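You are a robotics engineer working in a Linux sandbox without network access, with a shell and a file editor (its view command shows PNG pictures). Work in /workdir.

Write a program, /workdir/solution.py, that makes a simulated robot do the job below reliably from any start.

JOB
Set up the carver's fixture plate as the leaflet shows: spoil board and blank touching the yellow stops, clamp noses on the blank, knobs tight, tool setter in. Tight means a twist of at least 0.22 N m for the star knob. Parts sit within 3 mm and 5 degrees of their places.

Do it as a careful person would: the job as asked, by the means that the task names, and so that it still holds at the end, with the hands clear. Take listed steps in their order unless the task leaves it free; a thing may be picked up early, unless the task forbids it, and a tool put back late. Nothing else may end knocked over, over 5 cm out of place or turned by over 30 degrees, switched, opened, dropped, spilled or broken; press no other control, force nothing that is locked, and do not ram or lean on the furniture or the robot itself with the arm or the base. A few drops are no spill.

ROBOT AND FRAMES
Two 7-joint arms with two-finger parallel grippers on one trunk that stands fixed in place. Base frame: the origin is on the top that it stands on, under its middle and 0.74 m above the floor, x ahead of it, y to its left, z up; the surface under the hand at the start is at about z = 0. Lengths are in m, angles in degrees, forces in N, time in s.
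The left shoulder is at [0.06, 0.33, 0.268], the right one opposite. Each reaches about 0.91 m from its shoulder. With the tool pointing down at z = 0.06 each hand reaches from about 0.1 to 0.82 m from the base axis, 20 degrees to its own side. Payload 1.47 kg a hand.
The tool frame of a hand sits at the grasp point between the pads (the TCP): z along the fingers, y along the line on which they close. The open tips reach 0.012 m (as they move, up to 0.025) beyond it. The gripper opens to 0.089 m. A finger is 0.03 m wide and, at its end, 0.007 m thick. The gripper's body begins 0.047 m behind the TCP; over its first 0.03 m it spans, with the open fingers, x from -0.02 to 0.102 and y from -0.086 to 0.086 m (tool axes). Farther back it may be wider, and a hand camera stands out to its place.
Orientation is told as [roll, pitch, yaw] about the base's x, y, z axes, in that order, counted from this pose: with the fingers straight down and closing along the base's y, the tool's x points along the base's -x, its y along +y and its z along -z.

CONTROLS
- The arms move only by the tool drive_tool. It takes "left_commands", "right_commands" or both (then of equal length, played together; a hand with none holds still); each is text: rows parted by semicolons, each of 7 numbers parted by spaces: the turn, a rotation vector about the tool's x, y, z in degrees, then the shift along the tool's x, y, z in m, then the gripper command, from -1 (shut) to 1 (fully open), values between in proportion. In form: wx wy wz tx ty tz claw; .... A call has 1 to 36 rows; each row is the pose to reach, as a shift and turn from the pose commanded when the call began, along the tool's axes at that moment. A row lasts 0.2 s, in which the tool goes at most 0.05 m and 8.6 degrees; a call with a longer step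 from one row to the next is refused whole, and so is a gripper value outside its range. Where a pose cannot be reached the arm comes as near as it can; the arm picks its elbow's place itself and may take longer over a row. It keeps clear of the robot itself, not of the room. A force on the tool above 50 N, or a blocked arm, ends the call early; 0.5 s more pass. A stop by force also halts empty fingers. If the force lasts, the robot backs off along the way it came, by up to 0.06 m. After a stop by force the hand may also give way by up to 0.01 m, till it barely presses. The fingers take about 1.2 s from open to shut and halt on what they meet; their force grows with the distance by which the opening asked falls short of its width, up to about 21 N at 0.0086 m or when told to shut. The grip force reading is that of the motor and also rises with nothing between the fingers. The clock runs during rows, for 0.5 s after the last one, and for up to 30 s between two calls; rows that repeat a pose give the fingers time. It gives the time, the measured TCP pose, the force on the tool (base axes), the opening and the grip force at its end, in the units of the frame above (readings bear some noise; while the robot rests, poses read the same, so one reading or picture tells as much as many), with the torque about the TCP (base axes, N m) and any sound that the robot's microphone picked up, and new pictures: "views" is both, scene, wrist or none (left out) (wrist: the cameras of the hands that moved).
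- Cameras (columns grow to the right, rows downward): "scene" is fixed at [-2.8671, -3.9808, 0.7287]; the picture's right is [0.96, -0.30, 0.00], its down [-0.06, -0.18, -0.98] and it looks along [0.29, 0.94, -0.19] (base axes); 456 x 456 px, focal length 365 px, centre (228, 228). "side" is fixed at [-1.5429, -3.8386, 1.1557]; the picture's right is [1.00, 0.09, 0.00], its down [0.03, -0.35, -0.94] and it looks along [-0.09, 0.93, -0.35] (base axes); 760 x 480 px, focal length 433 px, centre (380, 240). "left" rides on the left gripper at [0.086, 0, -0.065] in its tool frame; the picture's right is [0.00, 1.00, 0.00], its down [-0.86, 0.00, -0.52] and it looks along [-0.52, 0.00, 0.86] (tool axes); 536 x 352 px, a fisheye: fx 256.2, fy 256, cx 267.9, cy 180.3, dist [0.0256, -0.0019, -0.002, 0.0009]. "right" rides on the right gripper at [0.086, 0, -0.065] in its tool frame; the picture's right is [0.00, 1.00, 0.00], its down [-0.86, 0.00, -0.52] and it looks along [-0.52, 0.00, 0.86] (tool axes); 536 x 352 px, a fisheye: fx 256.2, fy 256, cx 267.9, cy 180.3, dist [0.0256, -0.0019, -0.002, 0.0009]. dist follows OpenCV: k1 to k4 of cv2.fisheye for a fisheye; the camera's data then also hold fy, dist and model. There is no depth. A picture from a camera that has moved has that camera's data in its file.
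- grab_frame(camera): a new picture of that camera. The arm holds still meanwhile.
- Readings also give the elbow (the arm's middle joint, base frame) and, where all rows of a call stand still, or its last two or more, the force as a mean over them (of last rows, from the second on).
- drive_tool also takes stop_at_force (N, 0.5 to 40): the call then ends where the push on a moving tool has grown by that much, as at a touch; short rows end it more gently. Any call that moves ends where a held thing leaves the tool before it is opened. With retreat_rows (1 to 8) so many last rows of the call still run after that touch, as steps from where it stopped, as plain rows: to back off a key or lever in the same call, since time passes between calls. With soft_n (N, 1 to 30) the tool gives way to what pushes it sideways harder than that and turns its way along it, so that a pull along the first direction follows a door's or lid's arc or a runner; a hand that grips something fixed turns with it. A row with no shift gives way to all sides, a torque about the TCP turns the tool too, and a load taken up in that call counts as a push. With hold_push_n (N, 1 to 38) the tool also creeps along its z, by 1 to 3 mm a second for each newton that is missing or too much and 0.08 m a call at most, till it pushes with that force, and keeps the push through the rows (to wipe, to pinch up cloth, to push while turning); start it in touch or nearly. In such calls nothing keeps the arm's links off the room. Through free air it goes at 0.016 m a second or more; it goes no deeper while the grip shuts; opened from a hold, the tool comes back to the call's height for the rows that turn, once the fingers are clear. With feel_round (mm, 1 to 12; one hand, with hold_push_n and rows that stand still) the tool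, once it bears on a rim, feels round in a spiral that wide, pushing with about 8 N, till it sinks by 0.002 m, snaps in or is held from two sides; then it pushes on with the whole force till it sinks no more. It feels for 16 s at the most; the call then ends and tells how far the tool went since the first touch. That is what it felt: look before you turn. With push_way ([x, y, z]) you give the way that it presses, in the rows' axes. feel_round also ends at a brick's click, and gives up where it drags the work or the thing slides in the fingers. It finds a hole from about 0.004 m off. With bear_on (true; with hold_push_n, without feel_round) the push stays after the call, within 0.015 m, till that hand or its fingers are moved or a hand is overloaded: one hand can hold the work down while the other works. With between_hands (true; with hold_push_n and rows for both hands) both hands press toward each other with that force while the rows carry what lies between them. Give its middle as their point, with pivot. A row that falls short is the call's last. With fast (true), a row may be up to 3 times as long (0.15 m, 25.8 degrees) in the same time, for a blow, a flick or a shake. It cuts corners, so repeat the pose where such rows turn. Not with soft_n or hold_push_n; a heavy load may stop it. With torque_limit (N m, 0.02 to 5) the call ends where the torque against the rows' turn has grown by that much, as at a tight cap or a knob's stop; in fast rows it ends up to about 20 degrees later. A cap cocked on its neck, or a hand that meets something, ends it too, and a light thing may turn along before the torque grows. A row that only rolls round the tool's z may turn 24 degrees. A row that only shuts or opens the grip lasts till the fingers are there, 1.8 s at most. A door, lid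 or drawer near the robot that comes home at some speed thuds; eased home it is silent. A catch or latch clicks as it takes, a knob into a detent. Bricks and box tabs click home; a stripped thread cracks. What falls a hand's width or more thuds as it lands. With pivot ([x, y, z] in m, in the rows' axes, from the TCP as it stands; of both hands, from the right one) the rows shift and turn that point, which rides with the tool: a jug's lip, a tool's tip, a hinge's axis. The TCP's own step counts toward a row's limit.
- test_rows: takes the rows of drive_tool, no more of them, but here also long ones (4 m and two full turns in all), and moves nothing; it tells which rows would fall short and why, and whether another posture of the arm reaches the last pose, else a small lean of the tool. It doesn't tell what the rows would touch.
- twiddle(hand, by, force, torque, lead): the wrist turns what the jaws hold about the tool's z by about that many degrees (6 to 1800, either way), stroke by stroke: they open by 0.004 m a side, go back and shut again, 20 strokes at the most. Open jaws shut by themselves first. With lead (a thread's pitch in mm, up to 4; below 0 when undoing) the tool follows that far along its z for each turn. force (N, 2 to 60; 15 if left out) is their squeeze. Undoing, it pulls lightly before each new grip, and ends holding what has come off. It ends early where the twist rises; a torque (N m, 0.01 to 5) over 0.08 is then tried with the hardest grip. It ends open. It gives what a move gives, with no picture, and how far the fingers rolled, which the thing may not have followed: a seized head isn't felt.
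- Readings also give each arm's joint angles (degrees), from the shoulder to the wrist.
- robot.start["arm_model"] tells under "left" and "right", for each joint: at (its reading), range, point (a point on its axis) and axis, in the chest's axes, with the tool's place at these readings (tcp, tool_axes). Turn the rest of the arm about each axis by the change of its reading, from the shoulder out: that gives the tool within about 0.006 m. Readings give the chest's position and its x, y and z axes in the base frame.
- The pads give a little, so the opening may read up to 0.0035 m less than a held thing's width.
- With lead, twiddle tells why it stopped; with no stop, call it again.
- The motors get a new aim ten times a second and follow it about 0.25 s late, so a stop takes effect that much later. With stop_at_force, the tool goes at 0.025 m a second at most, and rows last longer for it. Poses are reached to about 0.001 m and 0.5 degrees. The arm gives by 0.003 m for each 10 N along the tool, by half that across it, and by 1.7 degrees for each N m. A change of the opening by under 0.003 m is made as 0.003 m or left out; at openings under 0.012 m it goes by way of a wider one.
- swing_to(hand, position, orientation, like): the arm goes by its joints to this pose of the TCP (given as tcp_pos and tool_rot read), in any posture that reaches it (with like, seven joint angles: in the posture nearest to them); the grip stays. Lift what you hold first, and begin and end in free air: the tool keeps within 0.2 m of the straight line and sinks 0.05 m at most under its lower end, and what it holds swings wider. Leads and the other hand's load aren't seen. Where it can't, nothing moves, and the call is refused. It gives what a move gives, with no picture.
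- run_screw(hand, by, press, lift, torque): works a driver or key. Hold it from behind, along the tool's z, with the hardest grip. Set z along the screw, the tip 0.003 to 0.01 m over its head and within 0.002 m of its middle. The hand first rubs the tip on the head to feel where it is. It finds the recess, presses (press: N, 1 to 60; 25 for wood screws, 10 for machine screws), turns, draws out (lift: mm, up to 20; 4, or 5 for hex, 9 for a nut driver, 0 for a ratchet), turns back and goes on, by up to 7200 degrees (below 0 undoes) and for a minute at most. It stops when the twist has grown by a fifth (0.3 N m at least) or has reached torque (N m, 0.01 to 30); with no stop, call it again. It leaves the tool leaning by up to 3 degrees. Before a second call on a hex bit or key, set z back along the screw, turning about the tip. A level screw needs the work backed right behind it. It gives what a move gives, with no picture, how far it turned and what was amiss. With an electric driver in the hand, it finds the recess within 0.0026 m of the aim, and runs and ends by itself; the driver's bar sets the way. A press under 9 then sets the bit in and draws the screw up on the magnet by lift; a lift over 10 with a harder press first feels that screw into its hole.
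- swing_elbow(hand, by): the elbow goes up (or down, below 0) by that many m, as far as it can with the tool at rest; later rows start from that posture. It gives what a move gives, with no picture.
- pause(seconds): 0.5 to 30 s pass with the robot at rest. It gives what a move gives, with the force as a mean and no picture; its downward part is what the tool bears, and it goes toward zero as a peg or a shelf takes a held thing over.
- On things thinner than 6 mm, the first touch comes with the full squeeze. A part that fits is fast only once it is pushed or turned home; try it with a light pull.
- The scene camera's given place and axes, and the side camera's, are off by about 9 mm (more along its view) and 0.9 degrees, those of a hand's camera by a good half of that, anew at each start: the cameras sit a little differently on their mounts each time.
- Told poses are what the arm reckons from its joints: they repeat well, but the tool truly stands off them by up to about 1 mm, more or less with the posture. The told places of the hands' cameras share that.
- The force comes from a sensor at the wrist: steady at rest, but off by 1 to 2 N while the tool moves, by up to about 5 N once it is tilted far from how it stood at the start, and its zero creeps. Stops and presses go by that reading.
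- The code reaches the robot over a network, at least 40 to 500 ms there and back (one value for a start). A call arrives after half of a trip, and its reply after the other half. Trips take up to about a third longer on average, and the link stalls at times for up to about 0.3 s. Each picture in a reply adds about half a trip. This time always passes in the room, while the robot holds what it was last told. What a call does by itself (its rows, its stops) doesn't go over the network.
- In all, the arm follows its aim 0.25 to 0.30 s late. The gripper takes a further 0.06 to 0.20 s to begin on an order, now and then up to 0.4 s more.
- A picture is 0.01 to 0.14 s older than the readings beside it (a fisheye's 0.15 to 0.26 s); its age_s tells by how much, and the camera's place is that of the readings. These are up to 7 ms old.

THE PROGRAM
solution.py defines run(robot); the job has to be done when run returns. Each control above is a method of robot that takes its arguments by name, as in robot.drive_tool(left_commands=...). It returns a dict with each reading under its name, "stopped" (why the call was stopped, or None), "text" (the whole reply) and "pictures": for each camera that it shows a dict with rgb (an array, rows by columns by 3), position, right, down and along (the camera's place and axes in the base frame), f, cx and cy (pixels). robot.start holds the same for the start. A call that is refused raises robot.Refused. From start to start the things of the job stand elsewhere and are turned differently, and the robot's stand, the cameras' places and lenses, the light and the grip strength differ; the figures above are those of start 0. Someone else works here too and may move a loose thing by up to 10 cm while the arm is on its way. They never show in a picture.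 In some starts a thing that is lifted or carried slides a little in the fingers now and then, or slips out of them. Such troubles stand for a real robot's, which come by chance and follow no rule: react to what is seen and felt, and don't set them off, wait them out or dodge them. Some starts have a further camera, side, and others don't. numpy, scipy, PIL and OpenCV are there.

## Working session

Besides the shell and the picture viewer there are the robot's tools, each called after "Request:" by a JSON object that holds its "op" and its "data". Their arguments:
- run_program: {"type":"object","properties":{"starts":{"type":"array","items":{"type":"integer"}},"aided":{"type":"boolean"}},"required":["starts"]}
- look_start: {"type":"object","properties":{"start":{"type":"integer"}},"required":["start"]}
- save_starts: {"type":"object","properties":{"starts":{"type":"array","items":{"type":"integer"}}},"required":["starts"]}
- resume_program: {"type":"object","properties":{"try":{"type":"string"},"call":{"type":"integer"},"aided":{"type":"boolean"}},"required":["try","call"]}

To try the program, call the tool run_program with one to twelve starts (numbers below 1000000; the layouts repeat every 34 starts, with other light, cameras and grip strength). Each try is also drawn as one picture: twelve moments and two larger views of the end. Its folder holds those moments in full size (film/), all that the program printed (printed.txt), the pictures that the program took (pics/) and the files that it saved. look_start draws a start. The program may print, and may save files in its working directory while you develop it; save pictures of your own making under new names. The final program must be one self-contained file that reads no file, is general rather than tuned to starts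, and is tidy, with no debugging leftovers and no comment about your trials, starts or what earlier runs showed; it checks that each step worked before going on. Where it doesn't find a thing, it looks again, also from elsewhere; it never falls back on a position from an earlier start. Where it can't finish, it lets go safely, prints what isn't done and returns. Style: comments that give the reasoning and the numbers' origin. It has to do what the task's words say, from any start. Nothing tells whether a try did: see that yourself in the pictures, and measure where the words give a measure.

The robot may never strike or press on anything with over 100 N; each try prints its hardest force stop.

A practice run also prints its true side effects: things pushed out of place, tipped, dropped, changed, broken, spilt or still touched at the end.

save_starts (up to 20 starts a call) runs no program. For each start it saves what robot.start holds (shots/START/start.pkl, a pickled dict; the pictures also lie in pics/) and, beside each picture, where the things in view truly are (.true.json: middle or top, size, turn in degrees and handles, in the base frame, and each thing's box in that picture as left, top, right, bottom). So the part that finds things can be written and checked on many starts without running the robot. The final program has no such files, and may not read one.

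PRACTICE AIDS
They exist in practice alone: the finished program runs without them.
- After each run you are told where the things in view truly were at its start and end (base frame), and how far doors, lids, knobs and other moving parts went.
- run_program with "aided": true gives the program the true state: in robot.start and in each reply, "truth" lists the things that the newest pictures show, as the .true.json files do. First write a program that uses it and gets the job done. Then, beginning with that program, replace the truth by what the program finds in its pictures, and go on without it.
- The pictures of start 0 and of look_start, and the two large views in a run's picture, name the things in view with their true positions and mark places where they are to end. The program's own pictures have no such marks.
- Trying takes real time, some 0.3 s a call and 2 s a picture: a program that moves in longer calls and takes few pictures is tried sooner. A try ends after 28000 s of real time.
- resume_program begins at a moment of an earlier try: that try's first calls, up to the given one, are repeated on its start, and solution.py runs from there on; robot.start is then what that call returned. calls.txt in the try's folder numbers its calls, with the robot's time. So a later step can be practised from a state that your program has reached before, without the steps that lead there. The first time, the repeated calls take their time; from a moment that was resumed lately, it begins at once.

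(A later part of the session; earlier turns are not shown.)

```bash
cd /workdir && cat src/f_job.py src/dev.py build.sh
```

```text
# ------------------------------------------------------------------------------- handling a part

# A push that counts as a touch: the force reading is off by up to 2 N while the tool moves.
TOUCH = 4.5
# A push that counts as running into something on a way that should be free.
BUMP = 8
# Near a touch each row goes 1 mm: a stop acts 0.25 s late and the arm gives 0.3 mm for each N.
CREEP = 0.001
# How far a part may be off the planned grip, along and about the tool's axes: just gripped, it
# still stands at the height at which it was seen; once lifted it can slide any way along the pads.
GRIPPED = np.array([0.003, 0.0003, 0.0002, 0.005, 0.01, 0.005])
SLIDING = np.array([0.004, 0.0003, 0.004, 0.005, 0.1, 0.005])


class Handler:
    """Picks parts up, carries them and sets them down, with whichever arm the plan names."""

    def __init__(self, bench):
        self.bench = bench
        self.part = self.grasp = self.last_look = None

    @property
    def arm(self):
        return self.bench.arm

    @property
    def holding(self):
        return self.part is not None and self.part.held is not None

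    def descend(self, tool, above):
        """Come down to a little above a tool pose, ready to stop at anything in the way."""
        arm, target = self.arm, shift(above * Z) @ tool
        over = shift(max(arm.T[2, 3] - target[2, 3], 0) * Z) @ target
        if arm.drive(line(arm.T, over, 0.01) + line(over, target, 0.005), stop_at_force=BUMP):
            raise Trouble("the hand met something on its way down")

    def lower(self, tool, above, below):
        """Creep down through a tool pose until something is felt; tells how far above it that was."""
        self.arm.move(shift(-below * Z) @ tool, CREEP, shift(above * Z) @ tool, stop_at_force=TOUCH)
        return self.arm.T[2, 3] - tool[2, 3]

    def hold(self, held):
        self.part.held, self.part.T = held, self.arm.T @ held
        self.grasp = self.grasp._replace(held=held)
        self.arm.load = apply(held, self.part.shape.corners)

    def in_hand(self, view, held, leeway):
        """The held part's pose in the tool frame as a view has it, and the misfit."""
        clear = view.clear
        alike = [body for part in self.bench.parts if part is not self.part and part.shape is self.part.shape
                 for body in part.bodies]
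        view.clear = clear & ~view.cover(alike, 2)
        T, misfit = fit(self.part.shape, view.tool @ held, [view], leeway, view.tool[:3, :3], (12, 8, 5, 3, 3))
        view.clear = clear
        return inv(view.tool) @ T, misfit

    def pick(self, part, way, grasp):
        arm, self.part, self.grasp = self.arm, part, grasp
        self.descend(way.tool, 0.008)
        if arm.move(way.tool, 2 * CREEP, shift(0.008 * Z) @ way.tool, stop_at_force=BUMP) and arm.T[2, 3] > way.tool[2, 3] + 0.002:
            raise Trouble("the fingers met something beside it")
        # The pads centre the part between them; along them it stays where it was.
        expected = shift((inv(arm.T) @ way.tool)[:3, 3] * (1, 0, 1)) @ grasp.held
        arm.set_opening(0)
        # The pads give by up to 3.5 mm, and a knob is 3 mm wider over two opposite lobes.
        if not -0.0045 < arm.opening - grasp.width < 0.0035:
            raise Trouble("the fingers did not close on it")
        view = self.bench.look()
        held, misfit = self.in_hand(view, expected, GRIPPED)
        coloured = view.agreement(part.shape, arm.T @ held)[1]
        dev("grip", part.shape.name, arm.side, "tilt", round(angle(way.tool[:3, 2], -Z)), "open", arm.opening, "at", part.middle, "fit", (held - expected)[:3, 3] * 1000, misfit, coloured, "q", np.degrees(arm.q).round().astype(int).tolist())
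        if coloured < 0.5 or norm((held - expected)[:3, 3]) > 0.004:
            raise Trouble("it does not sit in the fingers as planned")
        self.hold(blend(expected, held, 0.5))
        self.last_look = self.in_hand(view, part.held, SLIDING)[0]
        if arm.move(shift(0.015 * Z) @ arm.T, 0.005) or arm.rise():
            raise Trouble("it did not come up with the hand")

    def has_slid(self, view):
        """Compare a view with the last one of the held part, so that their common errors cancel."""
        part = self.part
        now, misfit = self.in_hand(view, self.last_look, SLIDING)
        points, before, outward = view.outline(part.shape, view.tool @ self.last_look)
        moved = np.percentile(abs(((view.project(apply(view.tool @ now, points)) - before) * outward).sum(1)), 90)
        coloured = view.agreement(part.shape, view.tool @ now)[1]
        dev("in hand", (now - self.last_look)[:3, 3] * 1000, np.degrees(rotation_between(self.last_look, now))[1], "px", moved, misfit, coloured)
        if self.arm.opening < self.grasp.width - 0.006:
            raise Trouble("it has slipped out of the fingers")
        if moved < 2:
            return False
        self.hold(now @ inv(self.last_look) @ part.held)
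        self.last_look = now
        return True

    def carry(self, goals, square=False):
        """Bring the held part over the handiest goal; returns that goal and the view from there."""
        for _ in range(3):
            way = plan_delivery(self.arm, self.part.shape, self.grasp, goals, self.bench.relief(without=self.part), square)
            if way is None:
                raise Trouble("there is no room to set it down as it is held")
            goal = way.tool @ self.part.held
            self.bench.send(self.arm, way.posture)
            view = self.bench.look()
            if not self.has_slid(view):
                return goal, view
        raise Trouble("it keeps sliding in the fingers")

    def let_go(self, slack=0.004):
        part = self.part
        part.T = self.arm.T @ part.held
        self.arm.set_opening(self.grasp.width + 2 * slack)
        part.held, self.arm.load, part.views = None, NO_LOAD, []

    def leave(self):
        if self.arm.rise():
            raise Trouble("the hand caught on something as it rose")

    def lay_by(self):
        """Set the held part down on a bare spot: upright if the grip allows, else lying."""
        arm, part = self.arm, self.part
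        self.leave()
        goals = lay_bys(self.bench, part, True)
        if plan_delivery(arm, part.shape, self.grasp, goals, self.bench.relief(without=part)) is None:
            goals = lay_bys(self.bench, part, False)
        tool = self.carry(goals)[0] @ inv(part.held)
        self.descend(tool, 0.006)
        height = self.lower(tool, 0.006, 0.006)
        dev("lay by", height * 1000, part.middle)
        self.let_go(0.006)
        self.leave()
        self.bench.digest(self.bench.look(), part)

    def recover(self):
        """After a mishap: put down what is still held, get clear, and look at what lies below."""
        arm, part = self.arm, self.part
        if self.holding and arm.opening > self.grasp.width - 0.006:
            return self.lay_by()
        if self.holding:
            self.bench.parts.remove(part)
            part.held, arm.load = None, NO_LOAD
        if arm.opening > arm.aim + 0.003:
            arm.set_opening(arm.opening + 0.008)
        self.leave()
        arm.set_opening(max(arm.aim, 0.04))
        self.bench.digest(self.bench.look(), part)


# --------------------------------------------------------------------------------------- the job

Step = collections.namedtuple("Step", "shape place")
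# The leaflet's steps in their order, each part with its pose in the plate's frame.
STEPS = ([Step(STOP, shift([*xy, -SPIGOT])) for xy in STOP_HOLES]
         + [Step(SPOIL, turn(Z, 90)), Step(BLANK, shift(SPOIL.height * Z) @ turn(Z, 90))]
         + [Step(POST, shift([*xy, -SPIGOT])) for xy in POST_HOLES]
         + [Step(CLAMP, shift([*xy, STACK]) @ turn(Z, 180 * (xy[0] > 0)) @ shift(-CLAMP_HOLE)) for xy in STUDS]
         + [Step(KNOB, shift([*xy, STACK + CLAMP.height])) for xy in STUDS]
         + [Step(SETTER, shift([*POCKET, -POCKET_DEPTH]))])
# How far above its place a part first meets the rim of its hole or the tip of its stud.
ENTRY = {STOP: SPIGOT, POST: SPIGOT, SETTER: POCKET_DEPTH, CLAMP: STUD_HEIGHT - STACK,
         KNOB: STUD_HEIGHT - STACK - CLAMP.height}
# Offsets to try where a part does not go in: rings no further apart than the fits are loose.
SEARCH = [r * turn(Z, a)[:3, 0] for r, spacing in ((0, 360), (0.0012, 60), (0.0024, 36)) for a in range(0, 360, spacing)]
# The studs' pitch in mm, and a twist with a good margin over the 0.22 N m that counts as tight.
PITCH, TIGHT = 1.25, 0.3


class Job(Handler):
    def __init__(self, robot):
        super().__init__(Bench(robot))
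        self.fitted = [None] * len(STEPS)

    def open_steps(self):
        return [n for n, part in enumerate(self.fitted) if part is None or part.place is None]

    def work(self):
        """Do the first open step until none is left; a step opens again if its part is disturbed."""
        self.bench.get_bearings()
        self.bench.survey()
        tries, upset = collections.Counter(), False
        while self.open_steps():
            n = self.open_steps()[0]
            tries[n] += 1
            if tries[n] > 14:
                raise Trouble(f"the {STEPS[n].shape.name} could not be put in its place")
            try:
                if upset:
                    self.recover()
                    upset = False
                if self.fetch(STEPS[n]):
                    self.seat(n)
                else:
                    self.lay_by()
            except Trouble as trouble:
                print(f"{STEPS[n].shape.name}: {trouble}.")
                upset = True

    def goals(self, step):
        spin = ROUND if step.shape is KNOB else step.shape.spin
        # A board is set down 2.5 mm short of the stops and then pushed up to them.
        place = shift(-0.0025 * (X + Y) * (step.shape in BOARDS)) @ step.place
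        return [self.bench.plate @ place @ turn(Z, a) for a in range(0, 360, spin)]

    def choose(self, step):
        """The next move as (part, way, grasp, whether it ends in the step's place).

        A part that cannot go there in one move is first stood on a bare spot; one that cannot
        be picked at all has its neighbours cleared away.
        """
        bench = self.bench
        footprint = apply(bench.plate @ step.place, step.shape.corners)
        parts = sorted(bench.loose(step.shape), key=lambda part: (not bench.on_plate(part.middle), part is not self.part,
                                                                  part.lean > 30, part.misfit > 0.4))
        if not parts:
            raise Trouble("none is to be seen")
        intruders = [part for part in bench.movable() if beyond(footprint, apply(part.T, part.shape.skin)).min() < 0.004]
        for part in parts:
            if not bench.lying_on(part) and not set(intruders) - {part}:
                plan = plan_move(bench, part, self.goals(step), step.shape is KNOB)
                if plan:
                    return part, *plan, True
        gaps = {part: beyond(np.vstack(part.bodies), apply(parts[0].T, step.shape.skin)).min()
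                for part in bench.movable() if part not in parts}
        neighbours = sorted((part for part in gaps if gaps[part] < 0.06), key=gaps.get)
        for part in [*intruders, *bench.lying_on(parts[0]), *parts, *neighbours]:
            for upright in (True, False) if part.lean > 45 else (True,):
                plan = not bench.lying_on(part) and plan_move(bench, part, lay_bys(bench, part, upright))
                if plan:
                    return part, *plan, False
        bench.inspect(parts[0])
        raise Trouble("no hand can get at it")

    def fetch(self, step):
        """Pick up the part that has to move next; tells whether it can go straight to its place."""
        bench = self.bench
        if not bench.loose(step.shape):
            bench.survey([step.shape], [] if self.part is None else [self.part.middle])
        looked_at = None
        for _ in range(8):
            self.part, way, grasp, direct = self.choose(step)
            # Someone may move things while the arm is on its way, so the last look is from close by.
            ready = looked_at is self.part and way.arm is self.arm and norm((way.tool - self.arm.T)[:2, 3]) < 0.03
            bench.send(way.arm, way.posture, way.opening)
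            if ready:
                self.pick(self.part, way, grasp)
                return direct
            bench.digest(bench.look(), self.part)
            if self.part in bench.parts and not self.part.certain:
                bench.inspect(self.part)
            if self.part not in bench.parts:
                raise Trouble("it is no longer where it was")
            looked_at = self.part
        raise Trouble("it does not stay in one place")

    def seat(self, n):
        bench, part, step = self.bench, self.part, STEPS[n]
        goal, view = self.carry(self.goals(step), part.shape is KNOB)
        plate = plate_seen_from(view, bench.plate, goal[:3, 3])
        dev("plate", (plate - bench.plate)[:3, 3] * 1000)
        tool = plate @ inv(bench.plate) @ goal @ inv(part.held)
        if part.shape in BOARDS:
            self.lay_board(tool)
        elif part.shape is KNOB:
            self.screw_down(tool)
        else:
            self.insert(tool, ENTRY[part.shape])
        self.leave()
        if part.shape in BOARDS:
            for direction in (X, Y, X):
                self.push_boards(direction)
        self.fitted[n], part.place, part.T = part, step.place, bench.plate @ step.place
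        self.check(part)

    def insert(self, tool, entry):
        """Feel a pin or the setter into its hole, or a clamp over its stud."""
        self.descend(tool, entry + 0.004)
        for offset in SEARCH:
            aim = shift(offset) @ tool
            height = self.lower(aim, entry + 0.002, 0.003)
            dev("insert", offset * 1000, (self.arm.T - tool)[:3, 3] * 1000, self.arm.force)
            if height < 0.0025:
                return self.let_go()
            self.arm.move(shift((entry + 0.003) * Z) @ aim)
        raise Trouble("it does not go in")

    def lay_board(self, tool):
        self.descend(tool, 0.005)
        height = self.lower(tool, 0.005, 0.004)
        dev("board", (self.arm.T - tool)[:3, 3] * 1000)
        if height > 0.003:
            raise Trouble("it does not come down flat")
        self.let_go()

    def push_boards(self, direction):
        """Push the boards up to the stops with the edge of the shut fingers.

        The edge spans both boards, so they end flush. Pushed by the blank alone, high above their
        holes, the stops would lean over by 6 degrees; the spoil board meets them at their feet.
        """
        bench = self.bench
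        half = abs(apply(turn(Z, 90), SPOIL.corners) @ direction).max()
        tip = -(half + PAD_HALF_WIDTH + 0.008) * direction + (0.003 + tip_reach(0)) * Z
        yaw = np.degrees(np.arctan2(direction[1], direction[0]))
        tools = [bench.plate @ tool_pose(tip, yaw + flip) for flip in (0, 180)]
        options = itertools.chain(*ways(bench.arms, tools, [0, 0], bench.relief(), [0.001]))
        way = min(options, key=lambda way: way.cost + (way.arm is not self.arm), default=None)
        if way is None:
            raise Trouble("there is no room to push it up to the stops")
        bench.send(way.arm, way.posture, 0)
        self.descend(way.tool, 0)
        push = bench.plate[:3, :3] @ direction
        stopped = self.arm.move(shift(0.013 * push) @ way.tool, 0.6 * CREEP, way.tool, stop_at_force=TOUCH)
        short = 0.008 - (self.arm.T - way.tool)[:3, 3] @ push
        dev("push", direction, bool(stopped), short * 1000, self.arm.force, self.arm.reply[self.arm.side + "_tool_rot"])
        self.arm.move(way.tool)
        self.leave()
        if not stopped or short > 0.002:
            raise Trouble("it does not meet the stops")

    def screw_down(self, tool):
        arm, entry = self.arm, ENTRY[KNOB]
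        self.descend(tool, entry + 0.004)
        height = self.lower(tool, entry + 0.004, 0.003 - entry)
        dev("knob on stud", (arm.T - tool)[:3, 3] * 1000, arm.force)
        if abs(height - entry) > 0.0025:
            raise Trouble("it does not meet the stud's tip")
        rolled = 0
        while rolled < 1.5 * 360e3 * entry / PITCH:
            stopped = arm.call("twiddle", hand=arm.side, by=900, lead=PITCH, torque=TIGHT)
            rolled += arm.reply["fingers rolled"]
            dev("twiddle", (arm.T - tool)[:3, 3] * 1000, rolled, stopped, np.degrees(arm.q).round().astype(int).tolist())
            if stopped:
                break
        self.let_go()
        if "torque asked" not in (stopped or ""):
            raise Trouble("it does not get tight")

    def check(self, newest):
        """Look over the fitted parts; one that two views show astray counts as loose again."""
        bench = self.bench
        if self.arm.aim < 0.04:
            self.arm.set_opening(0.04)
        views = [bench.look()]
        for part in [part for part in self.fitted if part is not None and part.place is not None]:
            verdicts = [bench.astray(part, views[-1])]
            while len(verdicts) < 4 and False not in verdicts and verdicts.count(True) < 2 and (part is newest or True in verdicts):
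                views.append(bench.look_at(part.middle, 0.2, unlike=views[-2:]))
                verdicts.append(bench.astray(part, views[-1]))
            if verdicts.count(True) >= 2:
                print(f"The {part.shape.name} is not in its place.")
                part.place = None
                bench.digest(views[-1], part)
        bench.digest(views[-1])

    def stand_down(self):
        """Put down what is still held, take both hands clear, and tell what is left undone."""
        for action in [self.recover] * 2 * bool(self.open_steps()) + [arm.retire for arm in self.bench.arms]:
            try:
                action()
            except Trouble as trouble:
                print(f"While standing down: {trouble}.")
        undone = [STEPS[n].shape.name for n in self.open_steps()]
        print("Not done: " + ", ".join(undone) + "." if undone else "The fixture is set up.")


def run(robot):
    job = Job(robot)
    try:
        job.work()
    except Trouble as trouble:
        print(f"Giving up: {trouble}.")
    job.stand_down()


# ======================================================================= DEV ONLY
import pickle, time, traceback, zlib
_real_run = run
LOG = []
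OUT = []
import builtins
_print = builtins.print
def print(*a): OUT.append(' '.join(map(str, a)) + '\n')
def _slim(r):
    r = dict(r)
    r['pictures'] = {k: {**v, 'rgb': cv2.imencode('.png', np.asarray(v['rgb']))[1].tobytes()} for k, v in (r.get('pictures') or {}).items() if k in ('left', 'right')}
    return r
class Spy:
    def __init__(s, robot):
        s.r = robot; s.start = robot.start; s.Refused = robot.Refused
        LOG.append(('start', {}, _slim(robot.start)))
    def __getattr__(s, name):
        def f(**kw):
            try: r = getattr(s.r, name)(**kw)
            except s.Refused as e:
                LOG.append((name, kw, str(e))); print(f'[{len(LOG)-1}] REFUSED', name, e); raise
            LOG.append((name, kw, _slim(r)))
            for k in r:
                if 'leant' in k or 'sound' in k or 'heard' in k: print(f'[{len(LOG)-1}] !!!', k, r[k] if 'leant' not in k else '')
            if name == 'swing_to':
                d = np.abs(np.array(r[kw['hand'] + '_joint angles']) - kw['like']).max()
                if d > 25: print(f'[{len(LOG)-1}] swing off by {d:.1f} deg')
            return r
        return f
def run(robot):
    t0 = time.process_time()
    try: _real_run(Spy(robot))
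    except Exception: print(traceback.format_exc()[-1500:])
    pickle.dump(LOG, open('log.pkl', 'wb'))
    print(f'calls {len(LOG)} cpu {time.process_time()-t0:.0f}')
    open('dev.txt', 'w').write(''.join(OUT))
    _print(''.join(l for l in OUT if not l.startswith('[') or '!!!' in l or 'REFUSED' in l)[-1500:])
def dev(*a):
    print(f'[{len(LOG)-1}]', *[np.round(x, 4 if np.abs(x).max() < 0.7 and np.ndim(x) == 0 else 2 if np.abs(x).max() > 0.7 else 3) if isinstance(x, (float, np.ndarray)) else x for x in a])

_survey = Bench.survey
def _snap(b, *a):
    _survey(b, *a)
    if not a:
        pickle.dump(dict(plate=b.plate, room=vars(b.room), arms=[(x.mount, x.plate) for x in b.arms], parts=[(p.shape.name, p.T, p.misfit) for p in b.parts]), open('bench.pkl', 'wb'))
        dev('surveyed; missing', {s.name: b.missing(s) for s in SHAPES if b.missing(s)})
Bench.survey = _snap
#!/bin/bash
# ./build.sh [final | experiment.py]
cd /workdir
join() { for f in "$@"; do cat $f; echo; echo; done | sed -e :a -e '/^\n*$/{$d;N;ba' -e '}'; }
if [ "$1" = final ]; then join src/[a-z]_*.py > solution.py; else join src/[a-z]_*.py $1 src/dev.py > solution.py; fi
python3 -m py_compile solution.py && wc -l solution.py
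```

```bash
cd /workdir && cat t27.py t26.py lib.py rp.py t10.py t29.py; ls cases | head -50; ls runs
```

```text
from lib import *
SH={s.name:s for s in SHAPES}
def mk(c):
    p={**c['pic'],'rgb':cv2.imdecode(np.frombuffer(c['pic']['rgb'],np.uint8),1)}
    v=View(p,c['side'],c['tool'],c['mount'],c['tint']);v.clear=np.unpackbits(c['clear'])[:352*536].reshape(352,536)>0;v.on_bench=np.unpackbits(c['on_bench'])[:352*536].reshape(352,536)>0
    return v
def ih(sh,v,held,lee,se=(6,4,3,3)):
    T,m=fit(sh,v.tool@held,[v],lee,v.tool[:3,:3],se,ANY);return inv(v.tool)@T,m
def moved(sh,v,A,B):
    pts,uv,n=v.outline(sh,v.tool@A);return np.percentile(abs(((v.project(apply(v.tool@B,pts))-uv)*n).sum(1)),90)
def cases(pat='*'):
    return [c for f in sorted(glob.glob(f'cases/{pat}.pkl')) for c in pickle.load(open(f,'rb'))]
if __name__=='__main__':
    SL=np.array([0.001,0.0003,0.004,0.005,0.1,0.005]);ims=[]
    for c in sorted(cases(),key=lambda c:c['shape']):
        sh=SH[c['shape']];v=mk(c['views'][0]);E=c['expected']
        H,m=ih(sh,v,E,GRIPPED);L,m2=ih(sh,v,H,SL,(3,3))
        out=f"{c['run'][2:]:10s}{c['views'][0]['i']:4d} {sh.name[-5:]} {v.side[0]} tilt{angle(E[:3,2],-Z):3.0f} x{(H-E)[0,3]*1e3:5.1f} y{(H-E)[1,3]*1e3:4.1f} m{m:.2f} free{np.round((L-H)[[0,2],3]*1e3,1)} {np.degrees(rotation_between(H,L))[1]:.1f} m{m2:.2f}"
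        for w in c['views'][1:]:
            v=mk(w);N,m=ih(sh,v,L,SL,(12,8,5,3,3));out+=f" | px {moved(sh,v,L,N):.1f} m{m:.2f}"
        print(out)
# collect in-hand cases
from rp import *
for run in sys.argv[1:]:
    cases=[]
    def patch(M,robot):
        H=M['Handler'];ih=H.in_hand
        def f(self,view,held,leeway):
            grip=leeway is M['GRIPPED']
            if grip:cases.append(dict(run=run,shape=self.part.shape.name,expected=held,views=[]))
            c=cases[-1]
            if not c['views'] or c['views'][-1]['i']!=robot.i:
                a=self.arm;r=robot.log[robot.i][2]
                c['views'].append(dict(i=robot.i,pic=r['pictures'][a.side],side=a.side,tool=view.tool,mount=a.mount,tint=a.tint,clear=np.packbits(view.clear),on_bench=np.packbits(view.on_bench),truth=r.get('truth')))
            return ih(self,view,held,leeway)
        H.in_hand=f
    replay(run,patch)
    os.makedirs('cases',exist_ok=True);pickle.dump(cases,open(f'cases/{run}.pkl','wb'));print(run,len(cases))
import glob,pickle,time,sys
exec(compile('\n'.join(open(f).read() for f in sorted(glob.glob('/workdir/src/[a-z]_*.py'))),'/tmp/all.py','exec'))
open('/tmp/all.py','w').write('\n'.join(open(f).read() for f in sorted(glob.glob('/workdir/src/[a-z]_*.py'))))
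np.set_printoptions(precision=4,suppress=True,linewidth=170)
def load(run):
    log=pickle.load(open(glob.glob(f'/workdir/runs/{run}*/log.pkl')[0],'rb'))
    for _,_,r in log:
        if isinstance(r,dict):
            for p in r['pictures'].values(): p['rgb']=cv2.imdecode(np.frombuffer(p['rgb'],np.uint8),1)
    return log
class Fake:
    """kinematic stand-in: moves as told, no pictures"""
    class Refused(Exception):pass
    def __init__(s,start): s.start=start
NAMES={'yellow stop':STOP,'red heel post':POST,'blue strap clamp':CLAMP,'spoil board':SPOIL,'thick carving blank':BLANK,'green tool setter':SETTER,'star knob':KNOB,'drilled post block':BLOCK}
def bench_of(log):
    """Bench calibrated from a log's first pictures; returns it and the index after calibration"""
    b=Bench(Fake(log[0][2]));b.overviews=[a.view() for a in b.arms];b.plate=find_plate(b.overviews)
    pics=[(i,next(iter(r['pictures']))) for i,(n,kw,r) in enumerate(log) if i and isinstance(r,dict) and r['pictures']]
    while b.plate is None:
        b.overviews.append(view_at(b,log,pics.pop(0)[0]));b.plate=find_plate(b.overviews[-1:])
    b.measure_room();b.rms=[]
    for k in range(2):
        vs=[view_at(b,log,pics.pop(0)[0]) for _ in range(4)];a=b.arm
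        a.mount,a.plate,e=calibrate(vs,b.plate);b.set_plate(a.plate);b.rms.append(e)
        for v in b.overviews+vs:
            if v.side==a.side:v.set_mount(a.mount)
        b.overviews+=vs
    b.measure_room()
    return b,[i for i,_ in pics]
def view_at(b,log,i):
    r=log[i][2];a=[a for a in b.arms if a.side in r['pictures']][0]
    for x in b.arms:x.read(r)
    b.arm=a;a.picture=a.view
    if a.plate is not None:b.set_plate(a.plate)
    return b.look()
def truth_of(log,upto=None):
    T={}
    for _,_,r in log[:upto]:
        if isinstance(r,dict):
            for t in r.get('truth',[]):T[t['name'],tuple(t['centre'])]=t
    return list(T.values())
def draw(v,parts,sc=2,dim=True):
    im=v.rgb[...,::-1].copy()
    if dim: im[~v.clear]=im[~v.clear]//2
    im=cv2.resize(im,None,fx=sc,fy=sc,interpolation=cv2.INTER_CUBIC)
    for p in parts:
        _,uv,_=v.outline(p.shape,p.T)
        for u in uv[::2]:cv2.circle(im,tuple(np.round((u+.5)*sc-.5).astype(int)),0,(255,0,255),-1)
    return np.ascontiguousarray(im[::-1,::-1])
def sheet(path,ims,cols):
    h=max(i.shape[0] for i in ims);w=max(i.shape[1] for i in ims)
    ims=[np.pad(i,((0,h-i.shape[0]),(0,w-i.shape[1]),(0,0))) for i in ims]
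    while len(ims)%cols: ims.append(ims[0]*0)
    cv2.imwrite(path,np.vstack([np.hstack(ims[i:i+cols]) for i in range(0,len(ims),cols)]))
def compare(p,T):
    c=[t for t in T if NAMES.get(t['name']) is p.shape]
    if not c:return f'{p.shape.name:14s} {p.middle} no truth'
    t=min(c,key=lambda t:norm(p.middle-t['centre']))
    per={CLAMP:360,KNOB:60,SPOIL:180,BLANK:180,BLOCK:180}.get(p.shape)
    dy=((np.degrees(np.arctan2(p.T[1,0],p.T[0,0]))-t['yaw']-90*(p.shape is CLAMP)+per/2)%per-per/2) if per else 0
    return f"{p.shape.name:14s} {p.middle[:2].round(3)} err {np.round((p.middle-t['centre'])*1000,1)} dyaw {dy:.1f} lean {p.lean:.0f}/{t['tilt']} misfit {p.misfit:.2f} range {p.range:.2f} n{len(p.views)}"
def crop(v,shape,T,size=300,label='',mask=False):
    c=v.project(apply(T,shape.middle));r=max(np.abs(v.project(apply(T,shape.corners))-c).max()*1.25,14);sc=size/2/r
    M=np.array([[-sc,0,size/2+sc*c[0]],[0,-sc,size/2+sc*c[1]]])
    src=v.rgb[...,::-1] if not mask else cv2.cvtColor((v.mask(shape)*255).astype(np.uint8),cv2.COLOR_GRAY2BGR)
    im=cv2.warpAffine(np.ascontiguousarray(src),M,(size,size),flags=cv2.INTER_CUBIC)
    if not mask: im=np.clip(im*(200/max(np.percentile(im,90),60)),0,255).astype(np.uint8)
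    _,uv,n=v.outline(shape,T)
    if len(uv):
        o,f=v.edges(shape,uv,n,3)
        for u in uv:cv2.circle(im,tuple(np.round(M@[*u,1]).astype(int)),1,(255,0,255),-1)
        for u in (uv+n*o[:,None])[f]:cv2.circle(im,tuple(np.round(M@[*u,1]).astype(int)),1,(0,255,0),-1)
    cv2.putText(im,label,(2,12),0,.42,(0,0,0),3);cv2.putText(im,label,(2,12),0,.42,(255,255,255),1)
    return im
def dev(*a):print(*a)
def true_bench(s):
    import cam
    d=cam.start(s);b=Bench(Fake(d));T=cam.truth(s)
    b.overviews=[a.view() for a in b.arms];b.plate=find_plate(b.overviews)
    if b.plate is None:b.plate=shift([.3326,{9:.098,19:.1}[s],.018])
    b.plate=shift([.3326 if b.plate[0,3]>.31 else .28,round(b.plate[1,3],1),.018])
    b.measure_room();b.room.left=b.plate[1,3]+.6
    for t in T:
        if t['name']=='leaflet':b.room.leaflet=shift([*t['centre'][:2],0])@turn(Z,t['yaw']+90)@shift([-.0965,0,0])
    if not any(t['name']=='drilled post block' for t in T):T.append(dict(name='drilled post block',centre=[b.plate[0,3]+.12,b.plate[1,3]+.273,.01],yaw=90,tilt=0))
    for t in T:
        sh=NAMES.get(t['name'])
        if sh is None:continue
        p=Part.__new__(Part);p.shape=sh;p.held=p.place=None;p.misfit=0;p.views=[]
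        p.T=sh.resting(turn(Z,t['yaw']+90*(sh is CLAMP))@turn(Y,t['tilt']),t['centre'],0);b.parts.append(p)
    for a in b.arms:a.q=REST
    return b
"""Replay a run with the solution.py that made it. replay(run, patch, upto) -> (module dict, job)"""
import glob,pickle,cv2,numpy as np,os,sys
class Done(BaseException):pass
class Replay:
    class Refused(Exception):pass
    def __init__(s,log,upto):s.log=log;s.i=0;s.upto=upto or len(log)-1;s.start=s.dec(log[0][2])
    def dec(s,r):
        return {**r,'pictures':{k:{**p,'rgb':cv2.imdecode(np.frombuffer(p['rgb'],np.uint8),1)} for k,p in r['pictures'].items()}}
    def __getattr__(s,name):
        def f(**kw):
            if s.i>=s.upto:raise Done
            s.i+=1;n,k,r=s.log[s.i]
            if n!=name:print('DESYNC',s.i,n,name);raise Done
            if not isinstance(r,dict):raise s.Refused(r)
            return s.dec(r)
        return f
def replay(run,patch=None,upto=None):
    d=glob.glob(f'/workdir/runs/{run}')[0]
    M={'__name__':'sol'};src=open(d+'/solution.py').read().split('\n_survey = Bench.survey')[0]
    exec(compile(src,d+'/solution.py','exec'),M)
    robot=Replay(pickle.load(open(d+'/log.pkl','rb')),upto);M['robot']=robot
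    if patch:patch(M,robot)
    job=M['Job'](robot)
    try:job.work()
    except (Done,M['Trouble']):pass
    return M,job
from lib import *
for s in map(int,sys.argv[1:]):
    b=true_bench(s);j=Job.__new__(Job);j.bench=b;j.part=None;b.inspect=lambda p:None;out=[];t0=time.time()
    for step in STEPS:
        shape,place=step
        if not b.loose(shape):continue
        for k in range(4):
            try:p,way,g,direct=j.choose(step)
            except Trouble as e:
                p=b.loose(shape)[0];out.append(f'!!{shape.name}{p.middle[:2].round(2)}l{p.lean:.0f}');direct=True;break
            b.arm=way.arm;tilt=angle(way.tool[:3,2],-Z)
            out.append(f"{p.shape.name.split()[-1][:3]}{way.arm.side[0].upper()}{'' if tilt<2 else round(tilt)}{'' if direct else '>'}{'' if way.cost<2 else f'({way.cost:.1f})'}")
            if direct:break
            R=b.relief(p);w=plan_delivery(way.arm,p.shape,g,lay_bys(b,p,True),R) or plan_delivery(way.arm,p.shape,g,lay_bys(b,p,False),R)
            p.T=w.tool@g.held
        p.place=place;p.T=b.plate@place
    print(s,' '.join(out),f'{time.time()-t0:.0f}s',flush=True)
from lib import *
def pairs(a,q,oq,opening):
    hand=hand_balls(opening);_,mid,rad=a.chain.balls(q[None],hand);mid=mid[0]
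    _,th,tr=a.other.chain.balls(oq[None],hand_balls(.089))
    car=np.r_[a.chain.carriers,np.full(len(hand),7)]
    out={}
    for nm,B in (('mast',MAST[:-1]),('head',MAST[-1:]),('ocol',a.other.chain.column),('other',np.c_[th[0],tr]),('col',a.chain.column)):
        g=cdist(mid,B[:,:3])-B[:,3]-rad[:,None]
        if nm=='col':g[car<=2]=9
        i,j=np.unravel_index(g.argmin(),g.shape);out[nm]=(round(g.min(),3),int(car[i]),int(i),int(j))
    g=cdist(mid,mid)-rad-rad[:,None];g[~(car[:,None]+3<=car)]=9;i,j=np.unravel_index(g.argmin(),g.shape);out['self']=(round(g.min(),3),int(car[i]),int(car[j]))
    return out
rows=[]
for run in sys.argv[1:]:
  log=load(run);b=Bench(Fake(log[0][2]));last=log[0][2];seen=set()
  for i,(n,kw,r) in enumerate(log):
    if n=='swing_to':
        a=[x for x in b.arms if x.side==kw['hand']][0];q1=np.radians(kw['like']);key=str(np.round(q1,1))
        if key not in seen:
            seen.add(key);ok=isinstance(r,dict)
            p=pairs(a,q1,np.radians(last[a.other.side+'_joint angles']),last[a.side+'_opening'])
            miss=abs(np.array(r[a.side+'_joint angles'])-kw['like'])[[1,3,4,5,6]].max() if ok else -1
            rows.append((run,i,miss,p,np.round(kw['position'],3),np.round(kw['orientation']),np.round(kw['like'])))
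    if isinstance(r,dict):last=r
for r in rows:
    if r[2]<0 or r[2]>12:print(*r[:2],round(r[2]),{k:(float(v[0]),*v[1:]) for k,v in r[3].items()},*r[4:])
for k in rows[0][3]:
    print(k,sorted((float(r[3][k][0]),*r[3][k][1:]) for r in rows if 0<=r[2]<=12)[:8])
010_start13.pkl
010_start4.pkl
013_start13.pkl
013_start4.pkl
013_start5.pkl
013_start7.pkl
003_start0
004_start0
005_start0
006_start0
007_start0
007_start23
007_start9
008_start16
009_start2
010_start13
010_start4
011_start5
012_start4
013_start13
013_start4
013_start5
013_start7
```

```bash
cd /workdir && export OMP_NUM_THREADS=1 && time python3 t27.py
```

```text
0_start4   151 blank r tilt  0 x  1.1 y-0.0 m0.29 free[-0.3  1.2] 0.3 m0.28 | px 0.8 m0.03
3_start13  168 blank r tilt  0 x  1.7 y 0.2 m0.23 free[-0.1  0.3] 0.0 m0.22 | px 1.6 m0.04
3_start4   161 blank r tilt  0 x  0.9 y 0.0 m0.29 free[-0.2  0.7] 0.2 m0.28 | px 1.1 m0.02
3_start5   211 blank l tilt  0 x -0.7 y 0.5 m0.12 free[-0.8  0.6] 0.1 m0.11 | px 1.2 m0.10
0_start4   185  post r tilt  0 x  0.1 y 0.1 m0.03 free[-0.6  0.7] 0.5 m0.03 | px 0.5 m0.13
0_start4   205  post r tilt  0 x  0.1 y 0.1 m0.05 free[-0.8  0.8] 0.2 m0.05 | px 0.3 m0.03
0_start4   224  post l tilt  0 x  0.4 y-0.0 m0.12 free[-2.1  0.5] -3.7 m0.07 | px 0.1 m0.03 | px 0.2 m0.03
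3_start13  204  post l tilt 15 x -0.1 y 0.0 m0.05 free[0.  0.2] 0.9 m0.05 | px 0.4 m0.04
3_start13  224  post l tilt  0 x -0.2 y 0.2 m0.05 free[-0.5  0.6] 0.5 m0.06 | px 0.2 m0.03
3_start13  247  post r tilt  0 x -0.0 y 0.1 m0.03 free[-0.2  0.5] 0.8 m0.03 | px 0.2 m0.02
3_start4   197  post l tilt  0 x  1.3 y 0.1 m0.14 free[-1.3  1.1] -0.6 m0.09 | px 0.4 m0.09
3_start4   216  post l tilt  0 x  0.1 y 0.1 m0.05 free[-0.9  0.5] -1.1 m0.05 | px 0.3 m0.08
3_start4   235  post l tilt  0 x  0.1 y 0.1 m0.06 free[-0.5  0.5] 0.2 m0.07 | px 0.3 m0.14
0_start4   117 board r tilt 15 x  1.4 y 0.1 m0.09 free[-0.2  0.5] -0.2 m0.09 | px 0.5 m0.14
3_start13  134 board r tilt 15 x -0.4 y-0.1 m0.15 free[ 0.  -0.1] -0.1 m0.15 | px 0.4 m0.06
3_start4   127 board r tilt 15 x  0.6 y-0.0 m0.10 free[-0.2  0.4] -0.1 m0.09 | px 0.5 m0.13
3_start5   171 board l tilt  0 x -1.2 y 0.1 m0.10 free[-0.1  0.3] 0.1 m0.10 | px 5.2 m0.03
0_start4   305  knob r tilt  0 x  0.3 y 0.1 m0.20 free[-0.2  0.3] 0.5 m0.20
3_start4   307  knob r tilt  0 x  0.1 y 0.1 m0.25 free[0.  0.1] 0.7 m0.23 | px 1.0 m0.08
3_start4   326  knob r tilt  0 x  0.4 y 0.1 m0.22 free[-0.1  0.3] 0.6 m0.22 | px 1.0 m0.16
3_start4   346  knob r tilt 30 x  0.7 y-0.0 m0.37 free[-0.1 -0.7] -2.3 m0.17 | px 0.0 m1.00
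3_start4   363  knob r tilt  0 x  0.1 y 0.0 m0.18 free[0.2 0. ] 0.8 m0.17 | px 0.9 m0.12
0_start4   243 clamp l tilt  0 x -1.0 y 0.1 m0.06 free[-0.5  1.2] -0.4 m0.05 | px 5.9 m0.04 | px 5.9 m0.05
0_start4   267 clamp r tilt  0 x  1.3 y 0.2 m0.05 free[-0.7  0.9] -0.4 m0.03 | px 1.3 m0.03
0_start4   286 clamp r tilt  0 x -0.2 y 0.2 m0.02 free[-0.5  0.8] -0.3 m0.01 | px 0.5 m0.01
3_start13  264 clamp r tilt  0 x  0.8 y 0.1 m0.07 free[-0.7  0.8] -0.4 m0.05 | px 0.7 m0.03
3_start4   251 clamp l tilt  0 x  0.7 y 0.2 m0.08 free[-0.9  1.2] -0.8 m0.04 | px 0.8 m0.03
3_start4   270 clamp r tilt  0 x -1.2 y 0.0 m0.06 free[-0.6  1.3] -0.3 m0.06 | px 7.4 m0.06 | px 7.4 m0.03
3_start4   289 clamp r tilt  0 x -0.4 y 0.2 m0.02 free[-0.4  0.6] -0.3 m0.03 | px 0.9 m0.01
3_start4   383 etter r tilt 15 x -1.3 y-0.0 m0.24 free[-1.6  1.8] -2.1 m0.15 | px 0.6 m0.07
0_start13   54  stop r tilt  0 x  0.1 y 0.2 m0.21 free[-0.5  0.6] 0.2 m0.20 | px 0.3 m0.17
0_start13   76  stop r tilt  0 x  0.1 y 0.1 m0.13 free[-0.4  0.4] 0.1 m0.12 | px 0.5 m0.11
0_start13   98  stop r tilt 60 x -0.2 y 0.0 m0.22 free[0.5 1.9] 3.5 m0.08 | px 2.4 m0.02 | px 2.4 m0.02
0_start13  119  stop r tilt  0 x -2.6 y 0.1 m0.24 free[ 1.  -0.1] 2.7 m0.16 | px 0.2 m0.11
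0_start4    53  stop r tilt  0 x -0.1 y 0.1 m0.19 free[-0.8  0.7] -0.1 m0.18 | px 0.3 m0.09
0_start4    75  stop r tilt  0 x  0.7 y 0.0 m0.11 free[-0.7  0.6] -0.3 m0.10 | px 0.4 m0.09
0_start4    95  stop r tilt  0 x -0.0 y 0.2 m0.14 free[-0.8  0.7] -0.4 m0.14 | px 0.4 m0.20
3_start13   53  stop r tilt  0 x  0.3 y 0.1 m0.16 free[-0.6  0.6] 0.0 m0.20 | px 0.3 m0.07
3_start13   76  stop r tilt  0 x  0.7 y 0.0 m0.20 free[-0.7  0.5] -0.5 m0.18 | px 0.6 m0.09
3_start13  105  stop r tilt  0 x -0.1 y-0.0 m0.21 free[0.1 0.3] 1.5 m0.17 | px 0.6 m0.04
3_start4    55  stop r tilt  0 x  0.3 y 0.1 m0.20 free[-0.3  0.5] 0.8 m0.18 | px 0.5 m0.08
3_start4    79  stop r tilt  0 x  0.2 y 0.1 m0.18 free[-0.6  0.5] 0.0 m0.16 | px 0.4 m0.16
3_start4   103  stop r tilt  0 x -0.2 y 0.1 m0.14 free[-0.4  0.5] 0.6 m0.11 | px 0.5 m0.11
3_start5    40  stop l tilt  0 x -0.3 y 0.1 m0.34 free[-0.8  0.8] 0.3 m0.29 | px 0.3 m0.12
3_start5    65  stop l tilt 15 x  0.7 y 0.4 m0.24 free[-0.8  1.1] 1.1 m0.16 | px 0.7 m0.16 | px 0.7 m0.07 | px 0.4 m0.20
3_start5   123  stop l tilt  0 x -0.2 y 0.0 m0.18 free[-0.8  0.9] 0.6 m0.15 | px 0.4 m0.06
3_start5   147  stop l tilt  0 x -0.0 y-0.1 m0.15 free[-0.3  0.5] 0.7 m0.14 | px 0.8 m0.17
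3_start7    40  stop l tilt  0 x  0.7 y-0.1 m0.17 free[-0.4  0.3] -0.3 m0.18 | px 0.5 m0.07 | px 0.5 m0.08
3_start7    74  stop l tilt 30 x  0.1 y 0.2 m0.03 free[ 0.2 -0.3] 0.6 m0.01 | px 5.4 m0.44
real	0m2.477s
user	0m2.327s
sys	0m0.148s
```

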